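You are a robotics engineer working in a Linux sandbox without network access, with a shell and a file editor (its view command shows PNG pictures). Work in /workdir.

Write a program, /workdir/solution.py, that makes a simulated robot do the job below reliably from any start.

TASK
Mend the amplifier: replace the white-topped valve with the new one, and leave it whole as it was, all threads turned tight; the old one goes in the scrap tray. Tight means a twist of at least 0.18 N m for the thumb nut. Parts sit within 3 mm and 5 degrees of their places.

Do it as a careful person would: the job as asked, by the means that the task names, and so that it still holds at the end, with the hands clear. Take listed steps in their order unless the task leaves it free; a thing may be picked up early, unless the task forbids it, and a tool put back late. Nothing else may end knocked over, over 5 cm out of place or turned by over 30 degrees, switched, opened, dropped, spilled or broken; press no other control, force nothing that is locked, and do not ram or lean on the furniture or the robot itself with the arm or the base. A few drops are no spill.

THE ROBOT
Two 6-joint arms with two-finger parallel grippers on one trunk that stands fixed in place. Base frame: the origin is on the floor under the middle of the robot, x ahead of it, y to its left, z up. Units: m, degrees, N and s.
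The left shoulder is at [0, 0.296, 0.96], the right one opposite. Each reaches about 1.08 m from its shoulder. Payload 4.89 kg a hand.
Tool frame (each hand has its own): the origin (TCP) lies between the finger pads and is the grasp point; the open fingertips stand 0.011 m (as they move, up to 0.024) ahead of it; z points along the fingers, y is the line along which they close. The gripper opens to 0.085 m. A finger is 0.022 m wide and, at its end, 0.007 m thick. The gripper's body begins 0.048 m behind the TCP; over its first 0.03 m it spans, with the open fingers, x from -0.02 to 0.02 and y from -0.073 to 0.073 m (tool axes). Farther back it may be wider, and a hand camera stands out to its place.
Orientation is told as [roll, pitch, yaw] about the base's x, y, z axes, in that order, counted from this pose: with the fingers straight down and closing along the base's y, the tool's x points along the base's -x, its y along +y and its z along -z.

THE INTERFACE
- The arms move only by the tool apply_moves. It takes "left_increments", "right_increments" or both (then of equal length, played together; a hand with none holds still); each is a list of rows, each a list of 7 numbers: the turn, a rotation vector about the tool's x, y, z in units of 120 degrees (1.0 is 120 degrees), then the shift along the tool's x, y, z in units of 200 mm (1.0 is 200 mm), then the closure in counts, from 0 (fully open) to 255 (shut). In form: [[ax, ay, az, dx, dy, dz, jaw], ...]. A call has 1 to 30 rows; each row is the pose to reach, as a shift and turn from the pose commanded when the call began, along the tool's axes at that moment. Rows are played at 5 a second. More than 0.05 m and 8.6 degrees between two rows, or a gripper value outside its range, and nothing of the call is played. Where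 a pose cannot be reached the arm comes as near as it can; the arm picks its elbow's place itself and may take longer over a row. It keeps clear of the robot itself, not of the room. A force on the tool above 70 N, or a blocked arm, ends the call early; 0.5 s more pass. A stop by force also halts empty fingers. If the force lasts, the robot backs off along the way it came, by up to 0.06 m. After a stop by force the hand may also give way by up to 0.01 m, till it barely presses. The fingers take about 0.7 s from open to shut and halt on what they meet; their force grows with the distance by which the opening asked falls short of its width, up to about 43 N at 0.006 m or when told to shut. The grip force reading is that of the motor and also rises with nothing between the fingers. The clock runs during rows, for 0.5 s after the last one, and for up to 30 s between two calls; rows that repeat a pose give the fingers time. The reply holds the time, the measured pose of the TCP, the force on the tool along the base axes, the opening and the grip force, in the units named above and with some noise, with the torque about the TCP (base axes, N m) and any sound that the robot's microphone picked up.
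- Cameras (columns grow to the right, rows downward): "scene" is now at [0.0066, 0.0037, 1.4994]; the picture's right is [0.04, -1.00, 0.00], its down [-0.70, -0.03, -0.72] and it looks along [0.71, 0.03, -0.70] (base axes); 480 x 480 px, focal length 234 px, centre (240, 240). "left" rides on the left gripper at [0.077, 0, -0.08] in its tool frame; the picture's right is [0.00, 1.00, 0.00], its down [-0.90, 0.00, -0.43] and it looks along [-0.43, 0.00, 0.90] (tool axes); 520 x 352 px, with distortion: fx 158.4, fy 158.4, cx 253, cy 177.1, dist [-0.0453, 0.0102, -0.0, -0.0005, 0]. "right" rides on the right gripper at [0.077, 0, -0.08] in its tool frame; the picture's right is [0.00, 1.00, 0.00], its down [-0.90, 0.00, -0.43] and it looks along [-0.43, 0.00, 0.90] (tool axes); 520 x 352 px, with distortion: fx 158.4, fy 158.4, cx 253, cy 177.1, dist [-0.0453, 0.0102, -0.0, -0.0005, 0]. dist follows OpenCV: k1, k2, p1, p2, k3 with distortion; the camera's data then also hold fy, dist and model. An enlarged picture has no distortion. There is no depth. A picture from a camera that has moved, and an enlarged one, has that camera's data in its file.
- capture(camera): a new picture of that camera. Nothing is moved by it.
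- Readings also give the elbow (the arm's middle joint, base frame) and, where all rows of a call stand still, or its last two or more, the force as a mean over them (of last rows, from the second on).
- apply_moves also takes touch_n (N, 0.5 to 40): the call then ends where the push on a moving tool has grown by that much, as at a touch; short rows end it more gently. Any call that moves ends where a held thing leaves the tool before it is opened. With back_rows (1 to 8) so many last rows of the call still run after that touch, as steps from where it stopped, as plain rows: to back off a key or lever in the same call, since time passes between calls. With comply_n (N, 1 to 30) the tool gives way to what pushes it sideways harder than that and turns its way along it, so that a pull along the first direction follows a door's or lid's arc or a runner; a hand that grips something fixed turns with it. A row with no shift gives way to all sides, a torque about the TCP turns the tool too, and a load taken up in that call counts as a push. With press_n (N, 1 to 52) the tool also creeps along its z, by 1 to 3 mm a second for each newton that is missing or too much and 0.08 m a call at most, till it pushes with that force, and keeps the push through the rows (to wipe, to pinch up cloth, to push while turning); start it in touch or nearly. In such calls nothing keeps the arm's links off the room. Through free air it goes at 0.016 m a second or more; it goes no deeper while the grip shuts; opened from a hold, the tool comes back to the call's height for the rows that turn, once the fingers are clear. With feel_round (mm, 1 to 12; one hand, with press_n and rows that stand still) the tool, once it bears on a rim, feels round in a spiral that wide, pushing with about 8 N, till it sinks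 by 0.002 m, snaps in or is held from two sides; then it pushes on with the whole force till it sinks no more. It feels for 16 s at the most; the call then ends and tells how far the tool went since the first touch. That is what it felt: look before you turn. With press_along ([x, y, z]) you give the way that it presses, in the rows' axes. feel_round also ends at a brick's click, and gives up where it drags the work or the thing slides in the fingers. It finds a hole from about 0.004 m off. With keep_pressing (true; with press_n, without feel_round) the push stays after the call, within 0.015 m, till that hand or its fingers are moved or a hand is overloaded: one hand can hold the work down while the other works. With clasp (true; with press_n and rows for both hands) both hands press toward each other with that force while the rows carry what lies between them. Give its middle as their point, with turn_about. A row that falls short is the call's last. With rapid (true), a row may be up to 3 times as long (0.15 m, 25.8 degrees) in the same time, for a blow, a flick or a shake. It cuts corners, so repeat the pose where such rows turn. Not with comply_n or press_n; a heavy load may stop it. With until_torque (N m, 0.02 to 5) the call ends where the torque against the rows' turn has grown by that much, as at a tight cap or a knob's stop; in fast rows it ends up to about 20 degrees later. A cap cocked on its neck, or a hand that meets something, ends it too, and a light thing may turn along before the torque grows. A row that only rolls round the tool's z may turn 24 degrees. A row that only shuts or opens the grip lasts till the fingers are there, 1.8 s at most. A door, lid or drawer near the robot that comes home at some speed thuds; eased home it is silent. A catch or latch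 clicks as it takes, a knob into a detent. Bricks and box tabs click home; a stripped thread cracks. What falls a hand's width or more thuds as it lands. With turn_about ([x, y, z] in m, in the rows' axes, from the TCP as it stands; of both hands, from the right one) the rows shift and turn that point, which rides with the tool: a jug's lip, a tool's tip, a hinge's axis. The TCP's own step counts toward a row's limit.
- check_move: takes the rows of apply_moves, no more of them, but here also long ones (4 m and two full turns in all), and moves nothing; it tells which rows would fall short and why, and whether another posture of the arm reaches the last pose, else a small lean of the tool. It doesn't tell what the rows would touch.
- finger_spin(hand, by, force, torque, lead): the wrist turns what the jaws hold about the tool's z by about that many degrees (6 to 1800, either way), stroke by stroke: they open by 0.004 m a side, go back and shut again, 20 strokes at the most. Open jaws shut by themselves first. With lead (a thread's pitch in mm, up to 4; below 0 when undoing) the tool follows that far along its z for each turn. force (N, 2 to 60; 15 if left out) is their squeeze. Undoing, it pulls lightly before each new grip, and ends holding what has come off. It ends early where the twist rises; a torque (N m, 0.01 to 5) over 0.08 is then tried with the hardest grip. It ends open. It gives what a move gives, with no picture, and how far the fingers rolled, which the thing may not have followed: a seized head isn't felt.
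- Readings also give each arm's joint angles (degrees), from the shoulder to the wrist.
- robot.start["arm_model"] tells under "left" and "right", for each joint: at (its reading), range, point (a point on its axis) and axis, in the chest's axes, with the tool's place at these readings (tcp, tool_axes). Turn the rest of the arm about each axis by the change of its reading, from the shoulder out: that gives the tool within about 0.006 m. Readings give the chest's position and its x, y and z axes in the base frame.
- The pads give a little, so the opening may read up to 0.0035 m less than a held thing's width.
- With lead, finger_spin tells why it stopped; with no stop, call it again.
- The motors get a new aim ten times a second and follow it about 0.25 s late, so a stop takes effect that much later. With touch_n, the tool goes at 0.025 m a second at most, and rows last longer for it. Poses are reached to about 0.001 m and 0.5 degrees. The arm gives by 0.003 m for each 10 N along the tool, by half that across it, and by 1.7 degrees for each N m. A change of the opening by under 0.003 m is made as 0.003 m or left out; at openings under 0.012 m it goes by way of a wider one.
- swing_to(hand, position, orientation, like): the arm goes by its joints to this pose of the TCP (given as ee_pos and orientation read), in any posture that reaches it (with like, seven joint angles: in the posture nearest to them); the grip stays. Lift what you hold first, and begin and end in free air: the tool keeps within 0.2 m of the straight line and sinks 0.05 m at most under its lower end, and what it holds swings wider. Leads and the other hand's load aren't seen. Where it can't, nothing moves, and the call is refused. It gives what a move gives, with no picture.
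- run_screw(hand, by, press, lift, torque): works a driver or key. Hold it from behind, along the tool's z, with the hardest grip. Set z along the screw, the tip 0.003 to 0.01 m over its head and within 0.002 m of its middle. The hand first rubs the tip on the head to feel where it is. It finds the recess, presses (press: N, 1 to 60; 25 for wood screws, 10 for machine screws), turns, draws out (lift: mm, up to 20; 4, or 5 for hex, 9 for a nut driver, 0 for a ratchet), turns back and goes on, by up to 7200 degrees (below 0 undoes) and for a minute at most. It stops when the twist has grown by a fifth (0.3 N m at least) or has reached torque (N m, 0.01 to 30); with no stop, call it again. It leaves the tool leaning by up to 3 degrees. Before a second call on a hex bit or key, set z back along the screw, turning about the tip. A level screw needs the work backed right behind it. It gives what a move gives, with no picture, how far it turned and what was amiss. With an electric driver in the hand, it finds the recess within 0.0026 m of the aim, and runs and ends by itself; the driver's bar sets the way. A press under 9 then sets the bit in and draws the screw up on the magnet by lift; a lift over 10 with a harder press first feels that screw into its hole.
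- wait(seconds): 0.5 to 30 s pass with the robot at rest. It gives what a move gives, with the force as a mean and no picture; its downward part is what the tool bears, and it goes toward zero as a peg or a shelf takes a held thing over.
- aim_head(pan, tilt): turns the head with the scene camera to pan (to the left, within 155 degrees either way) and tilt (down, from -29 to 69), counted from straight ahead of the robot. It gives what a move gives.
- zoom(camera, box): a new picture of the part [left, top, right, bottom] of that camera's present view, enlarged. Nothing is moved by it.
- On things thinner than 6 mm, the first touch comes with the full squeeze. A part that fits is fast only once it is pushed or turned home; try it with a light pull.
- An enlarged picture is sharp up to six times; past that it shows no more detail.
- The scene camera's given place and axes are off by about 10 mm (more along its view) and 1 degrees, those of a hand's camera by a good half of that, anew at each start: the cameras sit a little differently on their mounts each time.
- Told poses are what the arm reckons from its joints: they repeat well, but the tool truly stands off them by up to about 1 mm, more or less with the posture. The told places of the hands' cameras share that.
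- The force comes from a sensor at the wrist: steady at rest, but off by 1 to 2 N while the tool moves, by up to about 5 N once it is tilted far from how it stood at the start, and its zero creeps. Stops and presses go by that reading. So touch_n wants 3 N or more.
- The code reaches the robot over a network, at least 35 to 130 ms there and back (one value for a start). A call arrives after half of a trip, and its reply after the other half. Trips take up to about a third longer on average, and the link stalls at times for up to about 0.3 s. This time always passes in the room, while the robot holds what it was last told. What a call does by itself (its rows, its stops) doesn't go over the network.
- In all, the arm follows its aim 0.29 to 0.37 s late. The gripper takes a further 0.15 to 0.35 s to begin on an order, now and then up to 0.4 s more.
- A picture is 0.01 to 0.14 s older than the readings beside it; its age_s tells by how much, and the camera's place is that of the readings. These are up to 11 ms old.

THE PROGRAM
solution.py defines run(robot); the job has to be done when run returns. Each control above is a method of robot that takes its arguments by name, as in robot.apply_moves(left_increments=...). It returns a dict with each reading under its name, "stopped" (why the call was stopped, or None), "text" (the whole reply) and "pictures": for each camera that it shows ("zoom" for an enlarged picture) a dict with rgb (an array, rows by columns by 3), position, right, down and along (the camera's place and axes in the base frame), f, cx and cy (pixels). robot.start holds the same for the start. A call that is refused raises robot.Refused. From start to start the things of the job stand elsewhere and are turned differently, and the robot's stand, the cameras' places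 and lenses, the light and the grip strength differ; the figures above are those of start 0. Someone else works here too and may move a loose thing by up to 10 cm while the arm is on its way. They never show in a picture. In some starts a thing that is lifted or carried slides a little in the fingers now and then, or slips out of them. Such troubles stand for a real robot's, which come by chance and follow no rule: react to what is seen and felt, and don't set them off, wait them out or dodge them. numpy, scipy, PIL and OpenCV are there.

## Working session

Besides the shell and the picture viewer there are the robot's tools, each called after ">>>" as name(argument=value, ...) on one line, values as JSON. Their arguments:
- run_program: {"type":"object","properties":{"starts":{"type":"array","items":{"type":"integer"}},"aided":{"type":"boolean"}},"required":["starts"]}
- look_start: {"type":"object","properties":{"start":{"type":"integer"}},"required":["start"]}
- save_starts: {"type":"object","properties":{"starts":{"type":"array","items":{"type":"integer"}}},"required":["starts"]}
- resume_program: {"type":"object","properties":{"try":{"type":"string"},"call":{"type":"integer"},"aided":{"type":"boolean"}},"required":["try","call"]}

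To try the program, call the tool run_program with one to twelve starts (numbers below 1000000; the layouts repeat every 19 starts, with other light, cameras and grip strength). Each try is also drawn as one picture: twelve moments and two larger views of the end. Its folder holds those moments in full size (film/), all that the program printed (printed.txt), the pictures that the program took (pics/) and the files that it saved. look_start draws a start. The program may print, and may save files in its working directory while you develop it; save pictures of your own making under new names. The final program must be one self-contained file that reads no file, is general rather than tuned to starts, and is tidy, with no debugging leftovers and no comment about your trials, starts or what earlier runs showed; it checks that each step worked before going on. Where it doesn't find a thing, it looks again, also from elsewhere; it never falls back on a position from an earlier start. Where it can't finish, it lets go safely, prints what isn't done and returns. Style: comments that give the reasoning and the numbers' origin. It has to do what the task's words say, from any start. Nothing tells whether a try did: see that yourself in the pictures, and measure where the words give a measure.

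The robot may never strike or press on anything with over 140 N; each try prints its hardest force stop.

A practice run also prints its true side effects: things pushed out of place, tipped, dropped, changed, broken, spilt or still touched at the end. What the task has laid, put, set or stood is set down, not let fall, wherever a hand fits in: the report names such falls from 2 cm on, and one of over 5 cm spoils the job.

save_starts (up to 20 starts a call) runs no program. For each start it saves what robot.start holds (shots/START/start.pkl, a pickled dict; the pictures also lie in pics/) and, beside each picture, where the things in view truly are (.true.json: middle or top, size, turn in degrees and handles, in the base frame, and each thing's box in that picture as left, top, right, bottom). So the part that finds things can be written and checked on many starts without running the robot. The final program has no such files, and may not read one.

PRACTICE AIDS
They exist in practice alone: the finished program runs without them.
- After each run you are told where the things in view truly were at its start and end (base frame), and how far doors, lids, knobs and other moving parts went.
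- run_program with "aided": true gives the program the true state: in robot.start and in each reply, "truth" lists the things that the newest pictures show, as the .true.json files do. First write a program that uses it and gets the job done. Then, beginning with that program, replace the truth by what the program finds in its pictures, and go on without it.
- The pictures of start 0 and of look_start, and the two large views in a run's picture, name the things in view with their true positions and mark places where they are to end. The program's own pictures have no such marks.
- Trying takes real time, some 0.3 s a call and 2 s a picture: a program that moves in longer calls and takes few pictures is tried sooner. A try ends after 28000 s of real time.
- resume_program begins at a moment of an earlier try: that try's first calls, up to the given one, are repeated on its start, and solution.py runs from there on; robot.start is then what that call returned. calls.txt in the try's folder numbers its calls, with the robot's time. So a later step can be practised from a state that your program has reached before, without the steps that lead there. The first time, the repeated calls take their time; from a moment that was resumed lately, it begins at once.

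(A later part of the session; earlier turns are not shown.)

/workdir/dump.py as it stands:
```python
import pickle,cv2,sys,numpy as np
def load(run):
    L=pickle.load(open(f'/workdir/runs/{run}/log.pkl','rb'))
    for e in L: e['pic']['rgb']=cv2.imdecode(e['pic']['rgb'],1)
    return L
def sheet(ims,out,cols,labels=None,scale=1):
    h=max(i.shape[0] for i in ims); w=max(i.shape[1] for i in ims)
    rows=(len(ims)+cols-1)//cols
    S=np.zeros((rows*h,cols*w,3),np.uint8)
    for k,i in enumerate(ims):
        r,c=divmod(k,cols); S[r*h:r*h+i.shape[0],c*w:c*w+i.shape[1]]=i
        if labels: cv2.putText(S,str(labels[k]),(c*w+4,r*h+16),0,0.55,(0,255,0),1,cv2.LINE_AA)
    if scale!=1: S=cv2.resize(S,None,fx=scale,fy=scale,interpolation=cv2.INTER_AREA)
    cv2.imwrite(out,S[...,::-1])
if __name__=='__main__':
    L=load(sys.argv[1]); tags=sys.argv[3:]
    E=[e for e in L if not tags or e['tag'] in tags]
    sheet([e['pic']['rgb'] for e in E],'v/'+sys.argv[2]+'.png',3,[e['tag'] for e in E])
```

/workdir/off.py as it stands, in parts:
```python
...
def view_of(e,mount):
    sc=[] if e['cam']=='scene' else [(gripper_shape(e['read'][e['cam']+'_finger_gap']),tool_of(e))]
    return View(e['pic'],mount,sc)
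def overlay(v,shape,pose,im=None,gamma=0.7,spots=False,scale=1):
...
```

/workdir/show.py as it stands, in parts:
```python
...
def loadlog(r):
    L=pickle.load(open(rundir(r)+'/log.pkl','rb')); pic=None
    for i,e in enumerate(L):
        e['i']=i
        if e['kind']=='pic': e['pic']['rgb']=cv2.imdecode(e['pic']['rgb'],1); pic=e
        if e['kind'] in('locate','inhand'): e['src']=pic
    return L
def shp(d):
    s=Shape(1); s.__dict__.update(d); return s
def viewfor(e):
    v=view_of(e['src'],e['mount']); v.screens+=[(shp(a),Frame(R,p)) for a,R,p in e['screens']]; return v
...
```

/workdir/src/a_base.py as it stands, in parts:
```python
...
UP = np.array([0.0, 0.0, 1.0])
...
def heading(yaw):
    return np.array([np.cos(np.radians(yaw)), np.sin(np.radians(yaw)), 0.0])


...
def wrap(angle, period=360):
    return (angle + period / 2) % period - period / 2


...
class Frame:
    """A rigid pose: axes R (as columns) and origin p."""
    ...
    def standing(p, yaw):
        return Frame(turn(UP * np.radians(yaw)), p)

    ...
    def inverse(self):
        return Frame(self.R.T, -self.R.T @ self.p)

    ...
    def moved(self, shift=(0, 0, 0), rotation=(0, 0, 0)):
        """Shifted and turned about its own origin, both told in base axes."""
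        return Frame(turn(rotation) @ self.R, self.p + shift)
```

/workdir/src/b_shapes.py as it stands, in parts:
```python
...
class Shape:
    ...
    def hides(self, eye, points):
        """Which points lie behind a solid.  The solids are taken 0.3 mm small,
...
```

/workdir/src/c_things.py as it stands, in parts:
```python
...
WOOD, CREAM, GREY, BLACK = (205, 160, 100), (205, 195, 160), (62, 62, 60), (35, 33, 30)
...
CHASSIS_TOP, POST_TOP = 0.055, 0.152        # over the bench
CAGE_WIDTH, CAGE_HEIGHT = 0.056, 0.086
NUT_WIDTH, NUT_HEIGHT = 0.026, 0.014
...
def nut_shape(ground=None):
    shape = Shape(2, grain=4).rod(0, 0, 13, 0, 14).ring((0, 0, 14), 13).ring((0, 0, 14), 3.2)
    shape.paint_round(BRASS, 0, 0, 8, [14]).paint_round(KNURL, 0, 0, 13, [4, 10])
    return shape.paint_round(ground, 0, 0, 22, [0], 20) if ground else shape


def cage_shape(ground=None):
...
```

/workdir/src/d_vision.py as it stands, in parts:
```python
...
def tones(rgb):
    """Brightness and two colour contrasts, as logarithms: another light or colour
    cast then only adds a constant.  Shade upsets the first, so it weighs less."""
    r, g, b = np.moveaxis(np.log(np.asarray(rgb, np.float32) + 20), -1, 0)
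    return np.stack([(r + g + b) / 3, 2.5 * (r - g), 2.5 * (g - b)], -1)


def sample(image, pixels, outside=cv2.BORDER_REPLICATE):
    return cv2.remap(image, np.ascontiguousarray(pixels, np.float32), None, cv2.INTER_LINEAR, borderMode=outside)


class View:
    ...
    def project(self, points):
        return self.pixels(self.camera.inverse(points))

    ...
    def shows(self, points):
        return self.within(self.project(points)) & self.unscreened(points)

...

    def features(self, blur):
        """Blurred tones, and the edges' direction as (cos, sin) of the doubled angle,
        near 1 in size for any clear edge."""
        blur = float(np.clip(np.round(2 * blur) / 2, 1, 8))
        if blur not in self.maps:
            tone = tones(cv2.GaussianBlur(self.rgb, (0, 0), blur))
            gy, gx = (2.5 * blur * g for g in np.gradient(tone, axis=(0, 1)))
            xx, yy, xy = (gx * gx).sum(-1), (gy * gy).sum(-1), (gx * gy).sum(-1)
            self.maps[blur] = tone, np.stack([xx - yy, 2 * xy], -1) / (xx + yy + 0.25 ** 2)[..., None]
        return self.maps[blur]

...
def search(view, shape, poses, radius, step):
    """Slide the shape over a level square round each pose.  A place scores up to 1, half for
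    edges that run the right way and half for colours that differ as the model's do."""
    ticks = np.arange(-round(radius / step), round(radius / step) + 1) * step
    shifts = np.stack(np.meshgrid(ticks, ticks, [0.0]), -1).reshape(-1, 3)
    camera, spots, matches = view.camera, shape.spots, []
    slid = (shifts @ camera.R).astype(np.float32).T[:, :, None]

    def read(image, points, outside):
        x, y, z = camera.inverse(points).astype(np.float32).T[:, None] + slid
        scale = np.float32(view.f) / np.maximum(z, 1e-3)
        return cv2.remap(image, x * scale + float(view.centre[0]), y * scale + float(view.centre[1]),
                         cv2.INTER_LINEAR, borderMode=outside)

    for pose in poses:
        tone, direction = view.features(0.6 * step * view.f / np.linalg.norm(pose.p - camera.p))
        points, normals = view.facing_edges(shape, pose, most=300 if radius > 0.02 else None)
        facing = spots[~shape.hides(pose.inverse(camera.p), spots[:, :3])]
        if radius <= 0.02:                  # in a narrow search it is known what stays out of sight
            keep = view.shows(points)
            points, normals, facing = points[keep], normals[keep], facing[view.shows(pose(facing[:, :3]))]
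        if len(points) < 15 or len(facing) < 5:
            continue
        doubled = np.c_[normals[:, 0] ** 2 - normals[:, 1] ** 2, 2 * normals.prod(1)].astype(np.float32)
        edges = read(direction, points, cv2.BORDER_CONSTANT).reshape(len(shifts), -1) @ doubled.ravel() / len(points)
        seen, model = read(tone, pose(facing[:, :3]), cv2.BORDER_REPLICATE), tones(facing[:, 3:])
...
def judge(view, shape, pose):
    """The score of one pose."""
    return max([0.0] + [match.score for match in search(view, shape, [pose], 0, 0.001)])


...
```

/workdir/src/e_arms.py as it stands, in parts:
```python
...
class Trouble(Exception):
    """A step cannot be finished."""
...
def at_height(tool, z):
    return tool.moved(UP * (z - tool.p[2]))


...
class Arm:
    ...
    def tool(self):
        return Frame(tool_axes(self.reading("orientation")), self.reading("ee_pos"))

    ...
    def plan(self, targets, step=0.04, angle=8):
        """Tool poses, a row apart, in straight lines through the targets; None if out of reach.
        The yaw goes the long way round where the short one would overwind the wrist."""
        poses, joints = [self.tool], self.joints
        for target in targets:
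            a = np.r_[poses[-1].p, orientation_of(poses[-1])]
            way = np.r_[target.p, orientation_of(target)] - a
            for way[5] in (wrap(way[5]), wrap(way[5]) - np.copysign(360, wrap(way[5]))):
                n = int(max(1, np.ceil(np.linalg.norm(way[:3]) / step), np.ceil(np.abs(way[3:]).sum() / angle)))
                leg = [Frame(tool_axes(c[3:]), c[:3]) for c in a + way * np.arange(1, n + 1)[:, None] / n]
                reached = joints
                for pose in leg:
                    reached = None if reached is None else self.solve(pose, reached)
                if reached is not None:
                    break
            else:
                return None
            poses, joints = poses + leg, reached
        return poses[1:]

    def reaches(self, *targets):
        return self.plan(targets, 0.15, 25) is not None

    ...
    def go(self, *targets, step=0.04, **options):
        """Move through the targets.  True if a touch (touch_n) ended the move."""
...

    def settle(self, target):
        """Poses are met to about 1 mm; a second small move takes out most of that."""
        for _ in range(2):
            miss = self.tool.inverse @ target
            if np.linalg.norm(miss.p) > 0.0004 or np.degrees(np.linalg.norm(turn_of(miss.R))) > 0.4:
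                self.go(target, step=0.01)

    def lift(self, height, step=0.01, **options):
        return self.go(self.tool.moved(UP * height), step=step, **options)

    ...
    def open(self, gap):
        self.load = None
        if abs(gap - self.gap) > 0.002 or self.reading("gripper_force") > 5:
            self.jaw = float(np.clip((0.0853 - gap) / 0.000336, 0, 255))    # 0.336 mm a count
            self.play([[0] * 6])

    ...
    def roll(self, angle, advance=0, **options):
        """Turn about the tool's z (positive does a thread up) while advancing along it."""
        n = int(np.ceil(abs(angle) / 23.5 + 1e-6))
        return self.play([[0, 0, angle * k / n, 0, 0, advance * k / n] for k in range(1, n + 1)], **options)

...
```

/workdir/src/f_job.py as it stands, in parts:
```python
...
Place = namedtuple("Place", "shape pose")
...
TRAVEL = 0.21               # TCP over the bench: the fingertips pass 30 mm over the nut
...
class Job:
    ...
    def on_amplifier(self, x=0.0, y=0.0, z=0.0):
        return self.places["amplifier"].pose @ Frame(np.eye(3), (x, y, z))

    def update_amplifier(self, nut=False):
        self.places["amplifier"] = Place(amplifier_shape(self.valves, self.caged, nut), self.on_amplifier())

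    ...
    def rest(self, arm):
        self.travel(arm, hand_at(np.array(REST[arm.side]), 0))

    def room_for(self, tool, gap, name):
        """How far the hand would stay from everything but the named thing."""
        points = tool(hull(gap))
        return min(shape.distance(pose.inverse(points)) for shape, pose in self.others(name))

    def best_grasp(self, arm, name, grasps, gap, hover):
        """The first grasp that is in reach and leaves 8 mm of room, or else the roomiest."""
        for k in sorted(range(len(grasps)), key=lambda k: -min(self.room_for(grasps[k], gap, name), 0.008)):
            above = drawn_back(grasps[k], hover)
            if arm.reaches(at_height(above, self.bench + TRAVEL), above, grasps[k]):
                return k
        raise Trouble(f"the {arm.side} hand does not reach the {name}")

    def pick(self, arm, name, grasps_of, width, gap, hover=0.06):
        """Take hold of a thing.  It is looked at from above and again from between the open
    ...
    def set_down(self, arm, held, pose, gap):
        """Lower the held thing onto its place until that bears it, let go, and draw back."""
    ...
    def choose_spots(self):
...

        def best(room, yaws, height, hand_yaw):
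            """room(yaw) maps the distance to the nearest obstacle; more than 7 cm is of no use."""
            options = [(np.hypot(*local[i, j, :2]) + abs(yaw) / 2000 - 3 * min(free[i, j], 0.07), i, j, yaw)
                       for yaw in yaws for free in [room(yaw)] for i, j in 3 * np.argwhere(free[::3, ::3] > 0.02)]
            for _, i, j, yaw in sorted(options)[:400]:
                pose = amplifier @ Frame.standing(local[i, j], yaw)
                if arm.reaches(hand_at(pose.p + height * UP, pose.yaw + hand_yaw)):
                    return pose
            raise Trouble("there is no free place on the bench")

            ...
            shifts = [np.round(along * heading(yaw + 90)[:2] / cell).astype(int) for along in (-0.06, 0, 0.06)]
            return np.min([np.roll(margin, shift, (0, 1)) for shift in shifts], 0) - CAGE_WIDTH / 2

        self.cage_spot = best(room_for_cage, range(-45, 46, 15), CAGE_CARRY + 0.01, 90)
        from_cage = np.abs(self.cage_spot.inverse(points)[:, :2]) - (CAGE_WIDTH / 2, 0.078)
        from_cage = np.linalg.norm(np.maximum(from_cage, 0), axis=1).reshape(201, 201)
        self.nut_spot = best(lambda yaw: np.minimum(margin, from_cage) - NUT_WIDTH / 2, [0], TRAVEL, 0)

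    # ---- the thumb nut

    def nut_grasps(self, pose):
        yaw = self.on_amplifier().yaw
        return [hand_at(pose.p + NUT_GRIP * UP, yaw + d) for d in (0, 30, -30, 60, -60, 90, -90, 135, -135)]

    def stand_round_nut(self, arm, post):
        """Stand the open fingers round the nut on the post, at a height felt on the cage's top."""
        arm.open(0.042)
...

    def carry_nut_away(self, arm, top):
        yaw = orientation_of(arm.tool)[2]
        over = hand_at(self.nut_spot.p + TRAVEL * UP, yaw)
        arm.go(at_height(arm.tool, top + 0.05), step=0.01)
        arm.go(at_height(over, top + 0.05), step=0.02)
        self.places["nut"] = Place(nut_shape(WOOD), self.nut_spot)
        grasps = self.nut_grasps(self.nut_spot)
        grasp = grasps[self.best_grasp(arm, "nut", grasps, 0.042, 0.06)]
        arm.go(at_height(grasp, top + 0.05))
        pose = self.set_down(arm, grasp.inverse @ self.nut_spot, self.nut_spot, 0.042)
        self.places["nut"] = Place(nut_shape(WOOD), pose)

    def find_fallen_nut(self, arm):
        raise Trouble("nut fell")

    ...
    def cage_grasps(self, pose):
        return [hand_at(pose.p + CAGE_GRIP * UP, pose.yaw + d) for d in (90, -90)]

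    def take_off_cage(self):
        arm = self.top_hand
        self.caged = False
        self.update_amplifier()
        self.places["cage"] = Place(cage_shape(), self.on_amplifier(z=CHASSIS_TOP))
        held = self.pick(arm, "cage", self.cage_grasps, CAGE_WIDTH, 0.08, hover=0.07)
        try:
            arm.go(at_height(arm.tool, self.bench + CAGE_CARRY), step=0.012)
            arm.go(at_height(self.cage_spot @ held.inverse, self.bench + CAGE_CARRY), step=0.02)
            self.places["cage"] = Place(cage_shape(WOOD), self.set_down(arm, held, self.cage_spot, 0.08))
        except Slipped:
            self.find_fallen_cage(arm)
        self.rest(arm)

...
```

```bash
cd /workdir && cat build.py dev.py show.py && cat off.py && ls runs | tail -20 && ls runs/014_start4
```

```text
import sys,glob
def text(parts='abcdefgh'):
    return ''.join(open(f).read() for f in sorted(glob.glob('/workdir/src/[%s]_*.py'%parts)))
if __name__=='__main__':
    t=text()
    if len(sys.argv)>1:
        for f in sys.argv[1:]: t+='\n\n'+open(f).read()
    open('/workdir/solution.py','w').write(t); compile(t,'solution.py','exec'); print(len(t.split('\n')),'lines')
# ======== development wrapper
import pickle as _pk, traceback as _tb, time as _time
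_LOG=[]; _T={}; _last={}
def _fmt(a,n=1): return '['+' '.join(f'{x:.{n}f}' for x in np.ravel(a))+']'
def _stack(): return '/'.join(f.name for f in _tb.extract_stack()[:-2] if f.name in vars(Job) and f.name not in('steps',))
def _note(*a):
    _LOG.append(dict(kind='note',text=' '.join(map(str,a)),t=_last.get('time_s')))
class _Proxy:
    def __init__(s,robot): s._r=robot; s.start=robot.start; s.Refused=robot.Refused; s._take(robot.start)
    def _take(s,r):
        for t in r.get('truth',[]): _T[t['name']]=t
        if 'left_ee_pos' in r: _last.update({k:v for k,v in r.items() if k not in('pictures','truth','text','arm_model')})
    def __getattr__(s,name):
        def f(**k):
            r=getattr(s._r,name)(**k); s._take(r)
            if name in('zoom','capture'):
                pic=dict(list(r['pictures'].values())[0]); pic['rgb']=cv2.imencode('.jpg',pic['rgb'],[cv2.IMWRITE_JPEG_QUALITY,97,cv2.IMWRITE_JPEG_SAMPLING_FACTOR,cv2.IMWRITE_JPEG_SAMPLING_FACTOR_444])[1]
                _LOG.append(dict(kind='pic',tag=_stack(),cam=k['camera'],pic=pic,read=dict(_last),truth=dict(_T),t=_last.get('time_s')))
            else:
                h='left' if ('left_increments' in k or k.get('hand')=='left') else 'right'
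                extra=[l[:160] for l in r['text'].split('\n') if not l.startswith(('time_s','left','right','chest','head'))]
                rows=k.get(h+'_increments')
                _LOG.append(dict(kind='move',name=name,tag=_stack(),hand=h,opts={a:b for a,b in k.items() if 'incr' not in a},rows=rows and (len(rows),rows[-1]),read=dict(_last),extra=extra,stopped=r['stopped'],t=_last.get('time_s')))
                if any('heard' in l or 'left the tool' in l or 'blocked' in l or '70' in l for l in extra) or name=='finger_spin': print(_last['time_s'],_stack(),extra)
            return r
        return f
def _wrapfit():
    global locate, fit
    _loc,_fit,_inh=locate,fit,Job.in_hand
    def rec(kind,view,shape,pose,score,**k):
        _LOG.append(dict(kind=kind,tag=_stack(),f=view.f,c=view.centre,mount=view.mount.copy(),R=pose.R,p=pose.p,score=score,shape=dict(vars(shape)),screens=[(dict(vars(a)),b.R,b.p) for a,b in view.screens[1:]],t=_last.get('time_s'),**k))
    def loc(view,shape,guess,radius,swing,*a,**k):
        m=_loc(view,shape,guess,radius,swing,*a,**k); rec('locate',view,shape,m.pose,m.score,guess=(guess.R,guess.p),radius=radius,swing=swing); return m
    def inh(self,arm,shape,expected,view,*a,**k):
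        r=_inh(self,arm,shape,expected,view,*a,**k); pose=arm.tool@(r or expected)
        rec('inhand',view,shape,pose,judge(view,shape,pose),ok=r is not None,guess=((arm.tool@expected).R,(arm.tool@expected).p)); return r
    locate=loc; Job.in_hand=inh
_run=run
def run(robot):
    _wrapfit()
    try: _run(_Proxy(robot))
    except Exception: _tb.print_exc(file=__import__('sys').stdout)
    finally: _pk.dump(_LOG,open('log.pkl','wb'))
    print('time',_last.get('time_s'))
exec(open('/workdir/off.py').read())
import glob
def rundir(r):
    return sorted(glob.glob(f'/workdir/runs/*{r}'))[-1] if not r.startswith('/') else r
def loadlog(r):
    L=pickle.load(open(rundir(r)+'/log.pkl','rb')); pic=None
    for i,e in enumerate(L):
        e['i']=i
        if e['kind']=='pic': e['pic']['rgb']=cv2.imdecode(e['pic']['rgb'],1); pic=e
        if e['kind'] in('locate','inhand'): e['src']=pic
    return L
def shp(d):
    s=Shape(1); s.__dict__.update(d); return s
def viewfor(e):
    v=view_of(e['src'],e['mount']); v.screens+=[(shp(a),Frame(R,p)) for a,R,p in e['screens']]; return v
def fmt(a,n=1): return '['+' '.join(f'{x:.{n}f}' for x in np.ravel(a))+']'
def nearest(e):
    pose=Frame(e['R'],e['p']); best=None
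    for n,t in e['src']['truth'].items():
        if not any(w in n for w in('amplifier','valve','nut','scrap')) or n in('valve holder','scrap tray'): continue
        t.setdefault('tilt',0)
        if n=='guitar amplifier': c=np.array(t['centre'])-0.021*heading(t['yaw']+90); c[2]=.85
        elif 'centre' in t: c=np.array(t['centre']); c[2]=t['foot_top_z'][0] if t['tilt']<10 else c[2]
        else: c=np.array([*t['top'][:2],.85])
        d=np.linalg.norm(c-pose.p)
        if best is None or d<best[0]: best=(d,n,(pose.p-c)*1000,wrap(pose.yaw-t['yaw']-90),t.get('tilt'))
    return f'{best[1][:8]} err{fmt(best[2])} {best[3]:.1f} tt{best[4]}' if best else ''
def line(e):
    if e['kind']=='move':
        r=e['read'];h=e['hand']; o={k:v for k,v in e['opts'].items() if k not in('press_along','turn_about')}
        return f"{e['i']} {e['t']} {e['tag'].split('/',1)[-1][-38:]} {h[0]} n{e['rows'][0] if e['rows'] else e['name']} {fmt(np.array(r[h+'_ee_pos'])*1000)} {fmt(r[h+'_orientation'])} F{fmt(r[h+'_ft_force'])} Tz{r[h+'_ft_torque'][2]} g{r[h+'_finger_gap']*1000:.1f}/{r[h+'_gripper_force']:.0f} {o or ''} {'STOP' if e['stopped'] else ''} {[x for x in e['extra'] if 'heard' in x or 'left the' in x] or ''}"
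    if e['kind'] in('locate','inhand'):
        pose=Frame(e['R'],e['p']); g=Frame(*e['guess'])
        return f"{e['i']} {e['t']} {e['tag'][-48:]} {e['kind'][:3].upper()} {e['src']['cam'][0]} r{e.get('radius','')} s={e['score']:.2f} d{fmt((pose.p-g.p)*1000)} {wrap(pose.yaw-g.yaw):.1f} tilt{pose.tilt:.1f} {nearest(e)}"
    if e['kind']=='note': return f"{e['i']} {e['t']} NOTE {e['text']}"
def draw(E,out='v/a.png',cols=4,spots=False):
    ims=[overlay(viewfor(e),shp(e['shape']),Frame(e['R'],e['p']),spots=spots) if e['kind']!='pic' else e['pic']['rgb'] for e in E]
    ims=[cv2.resize(i,(352,352),interpolation=cv2.INTER_AREA) if i.shape[0]==480 else i for i in ims]
    sheet(ims,'/workdir/'+out,cols,[f"{e['i']} {e['tag'][-30:]} {e.get('score',0):.2f}" for e in E],0.9 if cols>3 else 1)
if __name__=='__main__':
    L=loadlog(sys.argv[1]); mode=sys.argv[2]
    if mode=='pics': draw([L[int(i)] for i in sys.argv[3:]],cols=4 if len(sys.argv)>12 else 3)
    else:
        a,b=(int(sys.argv[3]),int(sys.argv[4])) if len(sys.argv)>3 else (0,10**6)
        for e in L[a:b]:
            if e['kind']!='pic' and (mode=='all' or (mode=='see')==(e['kind']!='move')): print(line(e))
import sys; sys.path.insert(0,'/workdir')
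import build, time
from dump import *
exec(compile(build.text(),'sol','exec'))
def tool_of(e):
    h=e['cam']; r=e['read']
    return Frame(Rotation.from_euler('xyz',r[h+'_orientation'],degrees=True).as_matrix()@TOOL_DOWN,r[h+'_ee_pos'])
def view_of(e,mount):
    sc=[] if e['cam']=='scene' else [(gripper_shape(e['read'][e['cam']+'_finger_gap']),tool_of(e))]
    return View(e['pic'],mount,sc)
def overlay(v,shape,pose,im=None,gamma=0.7,spots=False,scale=1):
    if im is None:
        im=(255*(v.rgb/255)**gamma).astype(np.uint8)
        if scale!=1: im=cv2.resize(im,None,fx=scale,fy=scale,interpolation=cv2.INTER_CUBIC)
    P,n=v.facing_edges(shape,pose); k=v.shows(P); u=(v.project(P)+.5)*scale-.5
    for (x,y),kk,nn in zip(u,k,n):
        if abs(x)<5000 and abs(y)<5000:
            t=np.array([nn[1],-nn[0]])*1.2
            cv2.line(im,(int((x-t[0])*16),int((y-t[1])*16)),(int((x+t[0])*16),int((y+t[1])*16)),(0,255,0) if kk else (255,0,255),1,cv2.LINE_AA,4)
    if spots:
        S=np.reshape(shape.spots,(-1,6)); S=S[~shape.hides(pose.inverse(v.camera.p),S[:,:3])]
        for (x,y),c in zip(v.project(pose(S[:,:3]))*scale,S[:,3:]):
            if abs(x)<5000 and abs(y)<5000:
                cv2.circle(im,(int(x),int(y)),3,(0,255,255),-1); cv2.circle(im,(int(x),int(y)),2,tuple(map(float,c)),-1)
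    return im
def orthov(v,pose,ex,ey,o,rx,ry,s=5,grid=10):
    xs=np.arange(rx[0],rx[1],1/s); ys=np.arange(ry[0],ry[1],1/s)
    P=pose((np.array(o)+xs[None,:,None]*np.array(ex)+ys[:,None,None]*np.array(ey))*MM)
    im=cv2.remap(v.rgb,v.project(P).astype(np.float32),None,cv2.INTER_CUBIC)
    im=(255*(np.clip(im,0,255)/255.)**0.6).astype(np.uint8)
    for g in range(-300,300,grid):
        i=int(round((g-rx[0])*s)); j=int(round((g-ry[0])*s))
        if 0<=i<len(xs): im[::4,i]=(0,255,255); cv2.putText(im,str(g),(i+1,10),0,0.35,(0,255,0))
        if 0<=j<len(ys): im[j,::4]=(0,255,255); cv2.putText(im,str(g),(1,j-1),0,0.35,(0,255,0))
    return im
def tpose(t,foot=None):
    c=t['centre']; return Frame.standing([c[0],c[1],t['foot_top_z'][0] if foot is None else foot],t['yaw']+90)
np.set_printoptions(precision=4,suppress=True,linewidth=160)
002_start1
003_start0
004_start0
005_start0
006_start0
007_start0
008_start0
009_start0
010_start0
011_start0
012_start0
013_start1
013_start4
013_start7
014_start1
014_start12
014_start4
calls.txt
film
film.png
log.pkl
pics
printed.txt
solution.py
```

View /workdir/start0/pics/000_scene.png

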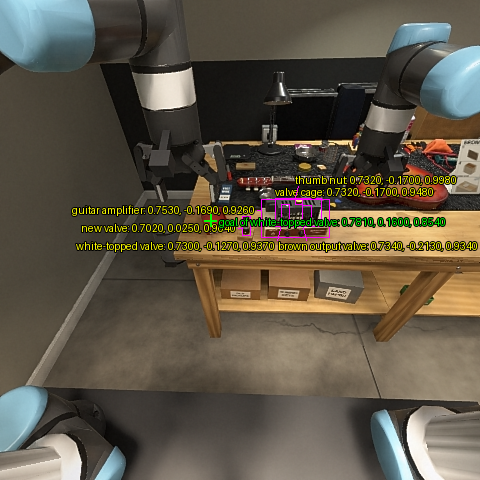

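```bash
cd /workdir && python3 show.py 014_start4 all | cut -c1-220 | tail -40; cat runs/014_start4/printed.txt | tail -20
```

```text
79 123.5 is_threaded l n6 [634.5 359.8 1017.9] [-0.1 0.1 161.9] F[-0.3 0.7 -0.2] Tz-0.02 g23.9/40 {'touch_n': 4} STOP 
80 124.8 stroke_start l n1 [635.3 359.1 1017.8] [-0.1 0.1 161.9] F[-0.5 1.0 0.2] Tz0.0 g36.7/0   
81 128.3 stroke_start l n14 [635.1 359.5 1018.0] [0.1 -0.1 -147.6] F[-0.6 0.6 -0.3] Tz0.02 g36.7/0   
82 129.1 stroke_start l n1 [635.7 358.7 1016.8] [0.2 -0.1 -147.3] F[-0.4 0.9 -0.3] Tz0.04 g36.7/0   
83 130.0 stroke_start l n1 [635.2 359.4 1016.9] [0.2 -0.1 -147.8] F[0.1 0.1 0.2] Tz0.03 g36.7/0   
84 132.1 take_off_nut l n1 [634.8 359.9 1017.0] [0.0 -0.1 -147.9] F[-2.2 3.2 -0.2] Tz-0.01 g24.8/43   
85 135.5 take_off_nut l n14 [635.1 359.6 1017.9] [0.0 0.2 162.3] F[-0.3 0.5 -0.4] Tz-0.01 g23.9/40   
86 137.4 is_threaded l n6 [635.8 358.8 1027.7] [0.0 0.1 162.3] F[0.6 0.8 -1.0] Tz0.0 g23.9/40 {'touch_n': 4}  
87 138.5 carry_nut_away l n2 [635.5 358.9 1040.7] [0.0 0.1 162.3] F[-0.5 1.1 -1.2] Tz0.01 g23.9/41   
88 142.4 carry_nut_away l n12 [792.9 192.1 1039.9] [-0.1 0.0 162.3] F[0.8 0.5 -1.1] Tz0.01 g23.9/40   
89 146.5 carry_nut_away l n16 [793.3 192.6 1040.3] [-0.1 0.0 41.2] F[-0.1 0.9 -1.2] Tz0.0 g23.9/41   
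90 148.8 carry_nut_away/set_down l n8 [793.8 192.8 897.6] [-0.1 0.0 40.7] F[0.3 1.1 -0.5] Tz0.02 g23.9/40   
91 152.5 carry_nut_away/set_down l n16 [793.9 192.6 874.0] [-0.1 -0.1 40.7] F[0.1 0.1 0.1] Tz0.03 g23.9/40 {'touch_n': 3.5} STOP 
92 153.8 carry_nut_away/set_down l n1 [794.0 192.6 874.0] [-0.1 0.0 40.7] F[0.5 0.4 -0.2] Tz0.03 g41.6/0   
93 156.1 carry_nut_away/set_down l n4 [794.4 191.6 933.4] [-0.1 0.0 40.7] F[0.5 0.9 -0.6] Tz0.0 g41.6/0   
94 157.8 pick l n1 [794.4 191.6 933.4] [0.4 0.0 40.7] F[0.3 1.2 -1.0] Tz-0.01 g79.6/0   
95 161.9 pick/approach/travel l n17 [635.1 360.5 1052.9] [-0.2 0.0 130.7] F[0.2 -0.1 -0.1] Tz0.02 g79.6/0   
97 161.9 take_off_cage/pick/watch/see LOC l r0.015 s=0.17 d[-18.7 21.7 -0.7] -0.0 tilt0.0 white-to err[10.8 -11.1 14.5] -0.2 tt0
98 165.4 pick/watch/find_again/overlook/travel l n13 [613.1 339.0 1099.5] [-0.2 0.2 40.9] F[0.7 1.2 -1.0] Tz-0.02 g79.6/0   
100 165.4 take_off_cage/pick/watch/find_again/see LOC l r0.13 s=0.72 d[0.5 0.1 0.1] 0.0 tilt0.0 valve ca err[1.0 0.3 1.3] -0.1 tt0
101 169.1 pick/approach/travel l n13 [635.7 359.2 1054.4] [0.1 0.1 130.9] F[-0.5 1.0 0.1] Tz0.04 g79.6/0   
103 169.1 take_off_cage/pick/watch/see LOC l r0.015 s=0.17 d[-19.2 21.4 -0.2] 0.0 tilt0.0 white-to err[10.8 -11.3 15.0] -0.0 tt0
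104 172.4 pick/watch/find_again/overlook/travel l n12 [613.7 339.3 1099.4] [0.0 -0.2 40.7] F[0.6 0.2 -1.0] Tz0.0 g79.6/0   
106 172.4 take_off_cage/pick/watch/find_again/see LOC l r0.13 s=0.73 d[-0.4 -0.4 -0.2] 0.0 tilt0.0 valve ca err[0.6 -0.1 1.1] -0.1 tt0
107 176.1 pick/approach/travel l n13 [635.8 359.4 1053.8] [0.3 -0.1 131.2] F[-0.1 1.2 -0.6] Tz0.01 g79.6/0   
109 176.1 take_off_cage/pick/watch/see LOC l r0.015 s=0.16 d[-18.8 21.7 -0.4] 0.1 tilt0.0 white-to err[10.7 -11.3 14.7] -0.0 tt0
110 179.6 pick/watch/find_again/overlook/travel l n13 [612.2 339.1 1099.4] [0.0 -0.2 41.0] F[-0.2 0.9 -0.6] Tz0.01 g79.9/0   
112 179.6 take_off_cage/pick/watch/find_again/see LOC l r0.13 s=0.72 d[0.1 0.2 0.0] -0.0 tilt0.0 valve ca err[0.7 0.1 1.2] -0.1 tt0
113 183.3 pick/approach/travel l n13 [635.7 359.3 1054.2] [0.0 -0.2 131.1] F[-0.1 0.5 -0.4] Tz0.03 g79.6/0   
115 183.3 take_off_cage/pick/watch/see LOC l r0.015 s=0.15 d[-18.7 21.8 -0.4] -0.0 tilt0.0 white-to err[11.0 -11.2 14.8] -0.1 tt0
116 186.9 pick/watch/find_again/overlook/travel l n13 [613.8 339.3 1099.5] [-0.3 0.1 40.6] F[0.0 0.2 -0.8] Tz-0.01 g79.9/0   
118 186.9 take_off_cage/pick/watch/find_again/see LOC l r0.13 s=0.73 d[0.0 0.1 -0.0] 0.0 tilt0.0 valve ca err[0.7 0.2 1.1] -0.0 tt0
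119 190.7 pick/approach/travel l n13 [634.3 359.4 1054.0] [0.1 -0.1 131.0] F[-0.3 0.5 0.1] Tz0.01 g79.6/0   
121 190.7 take_off_cage/pick/watch/see LOC l r0.015 s=0.16 d[-18.7 21.9 -0.4] -0.1 tilt0.0 white-to err[11.0 -10.9 14.7] -0.1 tt0
122 194.2 pick/watch/find_again/overlook/travel l n13 [613.5 338.9 1099.4] [-0.2 -0.2 41.0] F[0.0 0.5 -1.1] Tz0.0 g79.6/0   
124 194.2 take_off_cage/pick/watch/find_again/see LOC l r0.13 s=0.73 d[0.0 -0.1 -0.0] -0.0 tilt0.0 valve ca err[0.7 0.1 1.1] -0.1 tt0
125 197.9 pick/approach/travel l n13 [635.6 359.4 1053.3] [0.2 -0.4 131.1] F[0.4 1.0 -0.1] Tz0.02 g79.6/0   
127 197.9 take_off_cage/pick/watch/see LOC l r0.015 s=0.16 d[-18.8 21.5 -0.5] 0.0 tilt0.0 white-to err[11.0 -11.4 14.7] -0.0 tt0
128 201.4 pick/watch/find_again/overlook/travel l n13 [613.2 340.0 1099.8] [-0.4 -0.2 41.0] F[-0.3 0.9 -0.4] Tz0.0 g79.6/0   
130 201.4 take_off_cage/pick/watch/find_again/see LOC l r0.13 s=0.72 d[0.0 0.1 0.1] 0.0 tilt0.0 valve ca err[0.8 0.2 1.2] -0.0 tt0
Stopped, because the cage could not be gripped. Not done: take off the cage; put the white-topped valve in the tray; fit the new valve; put the cage back; put the nut back and tighten it.
time 201.4
```

```bash
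cd /workdir && cat > t1.py <<'E'
exec(open('show.py').read().split("if __name__")[0])
L=loadlog('014_start4')
e=L[97]; v=viewfor(e); g=Frame(*e['guess']); s=shp(e['shape'])
ims=[overlay(v,s,g,spots=True), overlay(v,s,Frame(e['R'],e['p']),spots=True)]
e=L[100]; v2=viewfor(e); ims.append(overlay(v2,s,Frame(e['R'],e['p']),spots=True))
sheet(ims,'/workdir/v/a.png',2,['a','b','c'],1)
print(judge(v,s,g))
E
python3 t1.py
```

```text
0.08428618311882019
```

View /workdir/v/a.png

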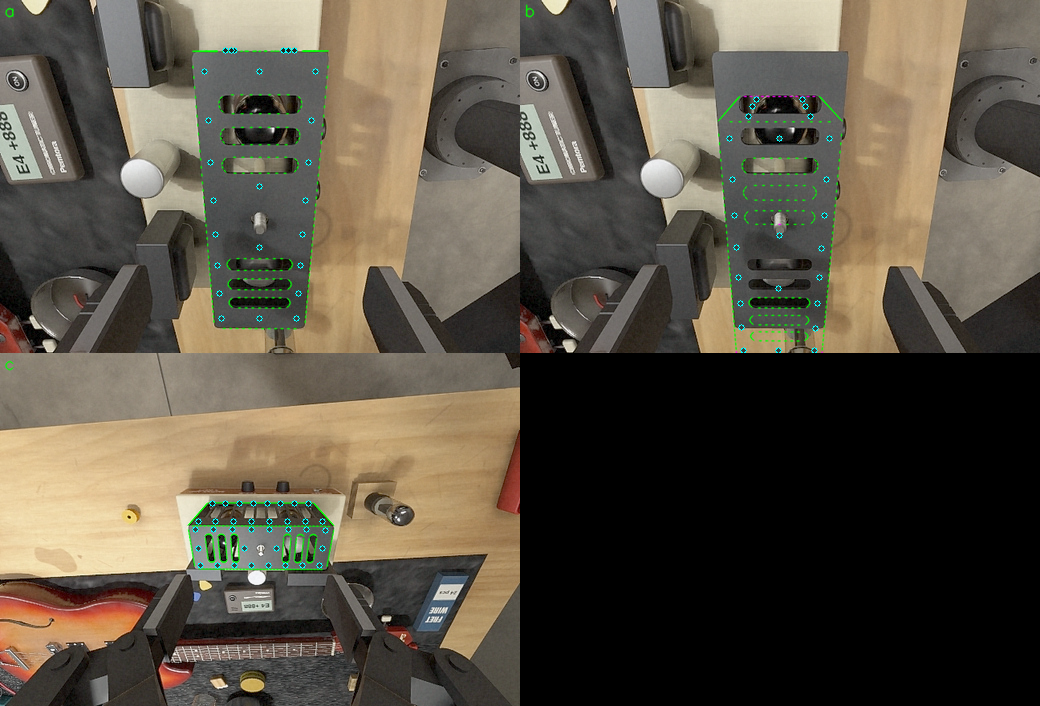

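```bash
cd /workdir && cat > ed.py <<'E'
import sys
def rep(f,a,b,n=1):
    p='/workdir/src/'+f; s=open(p).read()
    assert s.count(a)>=1,('missing',a[:70])
    assert n==0 or s.count(a)==n,('count',s.count(a),a[:70])
    open(p,'w').write(s.replace(a,b))
def between(f,a,b,new):
    """replace from the start of a up to the start of b"""
    p='/workdir/src/'+f; s=open(p).read(); assert s.count(a)==1,('a',s.count(a),a); i=s.index(a); j=s.index(b,i+1) if b else len(s)
    open(p,'w').write(s[:i]+new+s[j:])
E
cat > p1.py <<'E'
from ed import *
rep('d_vision.py','''    def features(self, blur):''','''    def facing_spots(self, shape, pose):
        """The surface points that would also be seen from 10 degrees aside: those on a
        wall that is seen edge on would fall on the background at the least error."""
        camera = pose.inverse @ self.camera
        aside = 0.18 * np.linalg.norm(camera.p - shape.middle) * camera.R.T[:2]
        return shape.spots[~np.any([shape.hides(camera.p + d, shape.spots[:, :3]) for d in (*aside, *-aside)], 0)]

    def features(self, blur):''')
rep('d_vision.py',"camera, spots, matches = view.camera, shape.spots, []","camera, matches = view.camera, []")
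rep('d_vision.py',"facing = spots[~shape.hides(pose.inverse(camera.p), spots[:, :3])]","facing = view.facing_spots(shape, pose)")
between('e_arms.py','    def settle(self','    def lift(','''    def settle(self, target):
        """Poses are met to about 1 mm.  A small move takes out most of that; it asks
        for only 60 % of the miss, because the joints' play adds the rest."""
        miss = target.p - self.tool.p
        if np.linalg.norm(miss) > 0.0006:
            self.go(Frame(target.R, self.tool.p + 0.6 * miss), step=0.01)

''')
rep('e_arms.py',"for way[5] in (wrap(way[5]), wrap(way[5]) - np.copysign(360, wrap(way[5]))):","for way[5] in sorted(wrap(way[5]) + np.array([0, 360, -360]), key=abs):")
between('f_job.py','        def best(room','    # ---- the thumb nut','''        def best(room, yaws, grasps_of, gap):
            """room(yaw) maps the distance to the nearest obstacle; more than 7 cm is of no use."""
            options = [(np.hypot(*local[i, j, :2]) + abs(yaw) / 2000 - 3 * min(free[i, j], 0.07), i, j, yaw)
                       for yaw in yaws for free in [room(yaw)] for i, j in 4 * np.argwhere(free[::4, ::4] > 0.02)]
            for _, i, j, yaw in sorted(options)[:400]:
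                pose = amplifier @ Frame.standing(local[i, j], yaw)
                grasp = grasps_of(pose)[0]
                if self.room_for(grasp, gap) > 0.04 and arm.reaches(at_height(grasp, self.bench + TRAVEL), grasp):
                    return pose
            raise Trouble("there is no free place on the bench")

        def room_for_cage(yaw):
            shifts = [np.round(along * heading(yaw + 90)[:2] / cell).astype(int) for along in (-0.06, 0, 0.06)]
            return np.min([np.roll(margin, shift, (0, 1)) for shift in shifts], 0) - CAGE_WIDTH / 2

        self.cage_spot = best(room_for_cage, range(-45, 46, 15), self.cage_grasps, 0.08)
        from_cage = np.abs(self.cage_spot.inverse(points)[:, :2]) - (CAGE_WIDTH / 2, 0.078)
        from_cage = np.linalg.norm(np.maximum(from_cage, 0), axis=1).reshape(201, 201)
        self.nut_spot = best(lambda yaw: np.minimum(margin, from_cage) - NUT_WIDTH / 2, [0], self.nut_grasps, 0.046)

''')
rep('f_job.py',"def room_for(self, tool, gap, name):","def room_for(self, tool, gap, name=None):")
between('f_job.py','    def carry_nut_away','    def find_fallen_nut','''    def carry_nut_away(self, arm, top):
        arm.go(at_height(arm.tool, top + 0.05), step=0.01)
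        grasps = self.nut_grasps(self.nut_spot)
        grasp = grasps[self.best_grasp(arm, "nut", grasps, 0.042, 0.06)]
        arm.go(at_height(grasp, top + 0.05), step=0.02)
        pose = self.set_down(arm, grasp.inverse @ self.nut_spot, self.nut_spot, 0.042)
        self.places["nut"] = Place(nut_shape(WOOD), pose)

''')
rep('f_job.py','''        self.caged = False
        self.update_amplifier()
        self.places["cage"] = Place(cage_shape(), self.on_amplifier(z=CHASSIS_TOP))
        held = self.pick(arm, "cage", self.cage_grasps, CAGE_WIDTH, 0.08, hover=0.07)
''','''        self.pick(arm, "amplifier", lambda pose: self.cage_grasps(pose.moved(CHASSIS_TOP * UP)), CAGE_WIDTH, 0.08, 0.07)
        held, self.caged = arm.tool.inverse @ self.on_amplifier(z=CHASSIS_TOP), False
        self.update_amplifier()
''')
E
python3 p1.py && cat > t1.py <<'E'
exec(open('show.py').read().split("if __name__")[0])
ims=[]
for r in ('014_start1','014_start4','014_start12'):
    L=loadlog(r)
    e=[x for x in L if x['kind']=='pic' and 'choose_spots' in x['tag']][0]
    la=[x for x in L if x['kind']=='locate' and 'calibrate' in x['tag']][-1]
    mount=[x for x in L if x['kind']=='locate' and 'take_off_nut' in x['tag']][0]['mount']
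    amplifier=Frame(la['R'],la['p']); view=view_of(e,mount); view.screens.append((shp(la['shape']),amplifier))
    cell=0.005
    ticks = np.arange(-100, 101) * cell
    local = np.stack(np.meshgrid(ticks, ticks, [0.0], indexing="ij"), -1)[:, :, 0]
    points = amplifier(local.reshape(-1, 3))
    rgb=sample(view.smooth, view.project(points).reshape(201, 201, 2))
    tone = tones(rgb)
    shown = view.shows(points).reshape(201, 201)
    beside = shown & (np.abs(local[..., 0]) < 0.08) & (np.abs(local[..., 1]) < 0.22)
    unlike = np.abs(tone - np.median(tone[beside], axis=0)) / (0.9, 0.35, 0.45)
    bare = cv2.medianBlur((shown & (unlike.max(-1) < 1)).astype(np.uint8), 3)
    im=rgb.astype(np.uint8); im2=im.copy(); im2[bare==0]//=4
    ims+=[cv2.resize(x[::-1,::-1],(402,402)) for x in (im,im2)]
sheet([ims[i] for i in (0,2,4,1,3,5)],'/workdir/v/a.png',3,['']*6,1)
E
python3 t1.py
```

```text
(no output)
```

View /workdir/v/a.png

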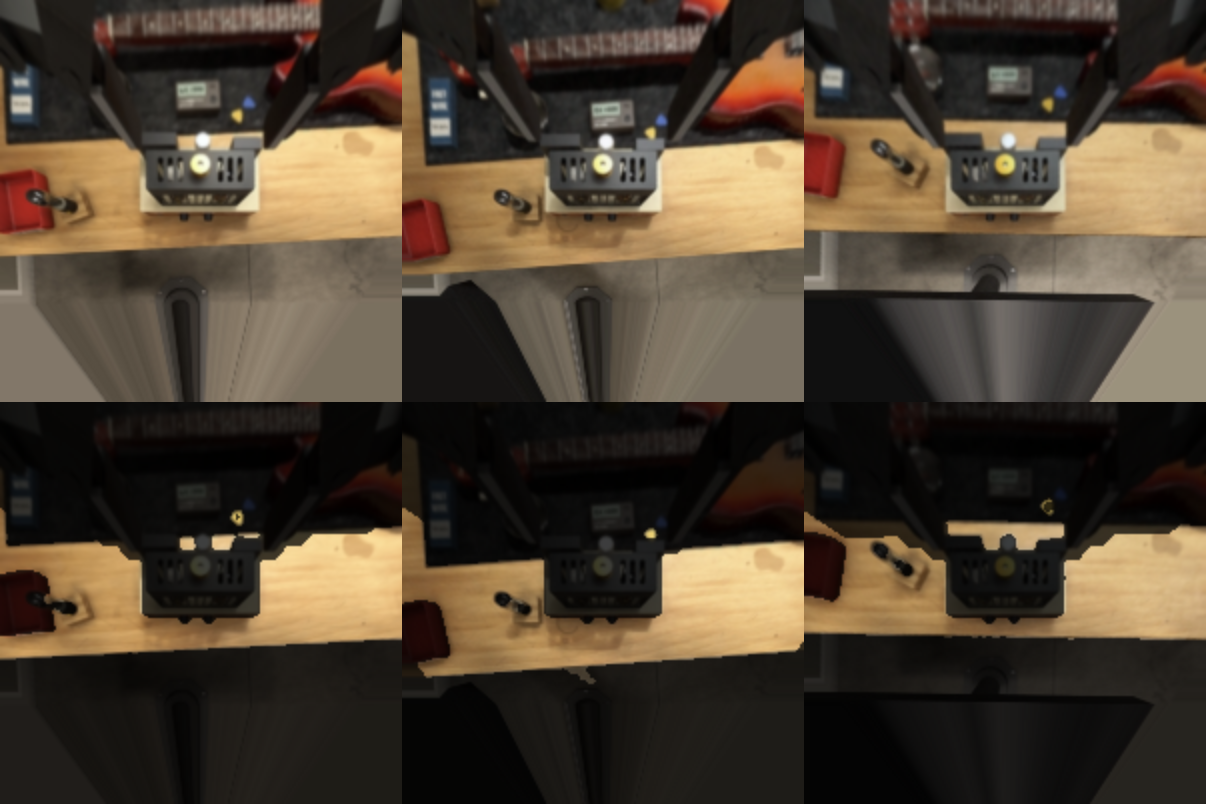

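```bash
cd /workdir && python3 show.py 014_start1 all | cut -c1-200 | (head -32; echo ...; tail -8); cat runs/014_start1/printed.txt | tail -3;  python3 show.py 014_start12 all | cut -c1-200 | tail -4; cat runs/014_start12/printed.txt | tail -3
```

```text
1 0.0 survey LOC s r0.5 s=0.54 d[-31.0 -132.8 0.2] 0.8 tilt0.0 guitar a err[6.0 5.1 0.2] 0.8 tt0
3 0.0 survey LOC s r0.03 s=0.67 d[-1.5 -0.0 1.2] 0.0 tilt0.0 guitar a err[4.5 5.1 1.4] 0.8 tt0
4 6.3 rest/travel l n7 [399.3 380.1 1219.7] [-0.1 0.0 0.0] F[-0.3 -1.2 0.3] Tz-0.02 g85.1/0   
5 8.6 rest/travel r n8 [399.4 -500.6 1220.2] [0.2 -0.1 0.1] F[0.0 0.0 0.5] Tz-0.01 g85.1/0   
6 11.6 calibrate/travel r n11 [617.1 -167.3 1119.4] [-0.5 0.1 -2.0] F[0.1 -1.0 0.2] Tz-0.01 g85.1/0   
8 11.6 survey/calibrate LOC r r0.05 s=0.69 d[-7.2 -8.3 -2.9] -0.8 tilt0.0 guitar a err[-2.7 -3.2 -1.5] 0.0 tt0
9 14.2 calibrate/travel r n9 [610.0 -174.7 1099.4] [-0.1 0.1 -73.3] F[-0.7 -0.1 0.7] Tz0.0 g85.1/0   
11 14.2 survey/calibrate LOC r r0.018 s=0.72 d[-2.5 4.7 -0.7] 0.1 tilt0.0 guitar a err[-5.2 1.5 -2.2] 0.1 tt0
12 19.3 calibrate/travel r n21 [606.4 -170.7 1087.1] [0.1 -0.3 87.2] F[-0.4 -0.3 0.0] Tz-0.01 g85.1/0   
14 19.3 survey/calibrate LOC r r0.018 s=0.70 d[7.6 -2.4 0.0] -0.0 tilt0.0 guitar a err[2.4 -0.9 -2.1] 0.1 tt0
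15 23.4 calibrate/travel r n16 [495.5 -166.6 1068.2] [0.1 -35.2 -3.1] F[-0.7 -1.6 -0.4] Tz0.14 g85.1/0   
17 23.4 survey/calibrate LOC r r0.018 s=0.79 d[-2.4 -2.1 -0.1] 0.0 tilt0.0 guitar a err[-0.0 -3.0 -2.2] 0.1 tt0
20 23.4 survey/spot LOC s r0.55 s=0.87 d[6.6 411.7 0.4] 10.7 tilt0.0 scrap err[-5.3 -1.3 1.5] 1.8 tt0
22 23.4 survey/spot LOC s r0.015 s=0.87 d[2.3 2.2 -0.6] 9.3 tilt0.0 scrap err[-3.0 0.9 1.0] 0.4 tt0
24 23.4 survey/spot LOC s r0.55 s=0.44 d[-6.8 297.0 -0.1] 20.3 tilt0.0 new valv err[-1.7 1.0 -6.9] -0.6 tt0
26 23.4 survey/spot LOC s r0.015 s=0.64 d[0.3 0.1 -0.1] 20.8 tilt0.0 new valv err[-1.4 1.1 -7.0] -0.1 tt0
27 36.0 choose_spots/overlook/travel r n5 [579.9 -168.8 1100.4] [-0.4 -0.2 -2.8] F[-0.4 -0.3 0.5] Tz-0.01 g85.1/0   
29 37.6 take_off_nut r n1 [580.4 -169.4 1100.6] [-0.4 -0.2 -2.9] F[-0.4 -0.5 -0.2] Tz-0.01 g42.0/0   
30 38.8 travel r n3 [610.9 -170.4 1052.3] [0.2 0.3 -2.8] F[-1.0 -0.8 0.2] Tz0.0 g42.0/0   
32 38.8 take_off_nut LOC r r0.008 s=0.66 d[0.1 -0.1 -0.2] 0.0 tilt0.0 thumb nu err[-0.7 0.9 1.0] 0.1 tt0
33 40.8 stand_round_nut r n6 [611.6 -171.2 1022.3] [0.1 -0.2 -2.8] F[-0.6 0.0 0.0] Tz-0.01 g42.0/0 {'touch_n': 5}  
34 41.6 stand_round_nut r n1 [611.6 -171.2 1022.4] [0.2 -0.2 -2.8] F[-0.6 -0.3 -0.1] Tz-0.01 g42.0/0   
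35 42.5 stand_round_nut r n1 [610.7 -171.2 1023.5] [-0.4 0.3 -2.8] F[-0.5 -0.1 0.4] Tz-0.01 g42.0/0   
36 44.6 stand_round_nut r n9 [610.5 -171.1 1013.7] [-0.3 0.3 -2.8] F[0.0 -0.4 0.7] Tz0.0 g42.0/0 {'touch_n': 3.5} STOP 
37 45.5 stand_round_nut r n1 [611.6 -171.0 1017.4] [0.2 -0.2 -3.3] F[-0.7 0.0 -0.5] Tz-0.01 g42.0/0   
38 46.7 stroke_start r n1 [611.4 -171.1 1017.7] [0.2 -0.2 -3.3] F[-0.7 -0.1 -0.6] Tz-0.01 g37.2/0   
39 48.7 stroke_start r n6 [611.4 -171.2 1017.6] [-0.2 -0.1 -143.4] F[-0.8 -0.1 0.2] Tz-0.01 g37.2/0   
40 50.1 take_off_nut r n1 [611.3 -171.0 1017.6] [-0.2 -0.1 -143.5] F[-0.8 0.2 0.0] Tz-0.02 g25.5/29   
41 53.5 take_off_nut r n14 [611.3 -170.8 1018.1] [-0.1 0.1 166.9] F[-0.5 -0.4 -0.1] Tz-0.04 g25.5/29   
42 54.7 is_threaded r n6 [611.3 -170.8 1018.1] [-0.1 0.1 166.8] F[-0.8 -0.6 -0.1] Tz-0.01 g25.5/29 {'touch_n': 4} STOP 
43 55.9 stroke_start r n1 [611.3 -170.8 1018.1] [-0.1 0.1 166.8] F[-0.3 0.1 -0.3] Tz-0.01 g36.7/0   
44 59.4 stroke_start r n14 [611.6 -170.7 1018.1] [0.0 0.0 -143.7] F[0.0 -0.3 -0.4] Tz-0.02 g36.7/0   
...
82 125.0 take_off_nut r n1 [611.8 -170.6 1017.4] [-0.2 0.1 -143.6] F[-0.7 -0.6 0.2] Tz-0.03 g24.9/22   
83 128.5 take_off_nut r n14 [611.6 -170.9 1018.4] [0.1 -0.1 166.2] F[-0.9 -0.1 -0.2] Tz-0.01 g24.1/20   
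84 130.3 is_threaded r n6 [611.7 -171.0 1028.4] [0.1 -0.1 166.2] F[-0.5 -0.8 -0.1] Tz-0.01 g24.1/20 {'touch_n': 4}  
85 131.4 carry_nut_away r n2 [611.6 -170.9 1041.3] [0.1 -0.1 166.2] F[0.1 -0.3 -0.3] Tz-0.02 g24.1/20   
86 133.0 carry_nut_away r n5 [532.0 -156.9 1039.8] [0.1 -0.1 166.2] F[0.1 -0.6 -0.2] Tz-0.02 g24.1/20   
87 137.9 carry_nut_away r n21 [531.2 -156.7 1041.3] [-0.1 -0.2 5.0] F[-0.4 -0.7 -0.5] Tz-0.01 g24.1/20   
88 138.7 carry_nut_away r n1 [531.3 -156.8 1040.9] [0.5 0.3 -3.0] F[-0.2 -0.6 -0.4] Tz-0.01 g24.1/20   
89 141.1 carry_nut_away/set_down r n8 [535.4 -157.7 905.3] [-0.1 -2.1 -3.0] F[-0.3 -0.9 16.6] Tz0.05 g24.1/20   
Stopped, because the right arm fell short of [ 0.53 -0.16  0.9 ]. Not done: take off the thumb nut; take off the cage; put the white-topped valve in the tray; fit the new valve; put the cage back; put the nut back and tighten it.
time 141.1
84 135.9 take_off_nut r n1 [429.1 -124.9 1017.1] [-0.2 -0.3 -132.7] F[-1.3 0.7 0.6] Tz-0.04 g24.9/28   
85 139.5 take_off_nut r n14 [428.8 -125.0 1018.0] [0.3 -0.2 177.3] F[-3.5 -1.3 0.5] Tz-0.02 g24.4/26   
86 141.5 is_threaded r n6 [429.1 -125.1 1028.3] [0.2 -0.1 177.1] F[0.0 -0.7 -0.7] Tz-0.03 g24.4/25 {'touch_n': 4}  
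87 142.8 carry_nut_away r n2 [429.6 -125.0 1040.6] [0.2 -0.1 177.0] F[-0.1 0.1 -0.2] Tz-0.04 g24.1/25   
Stopped, because the right arm does not reach [ 0.4  -0.31  1.04]. Not done: take off the thumb nut; take off the cage; put the white-topped valve in the tray; fit the new valve; put the cage back; put the nut back and tighten it.
time 142.8
```

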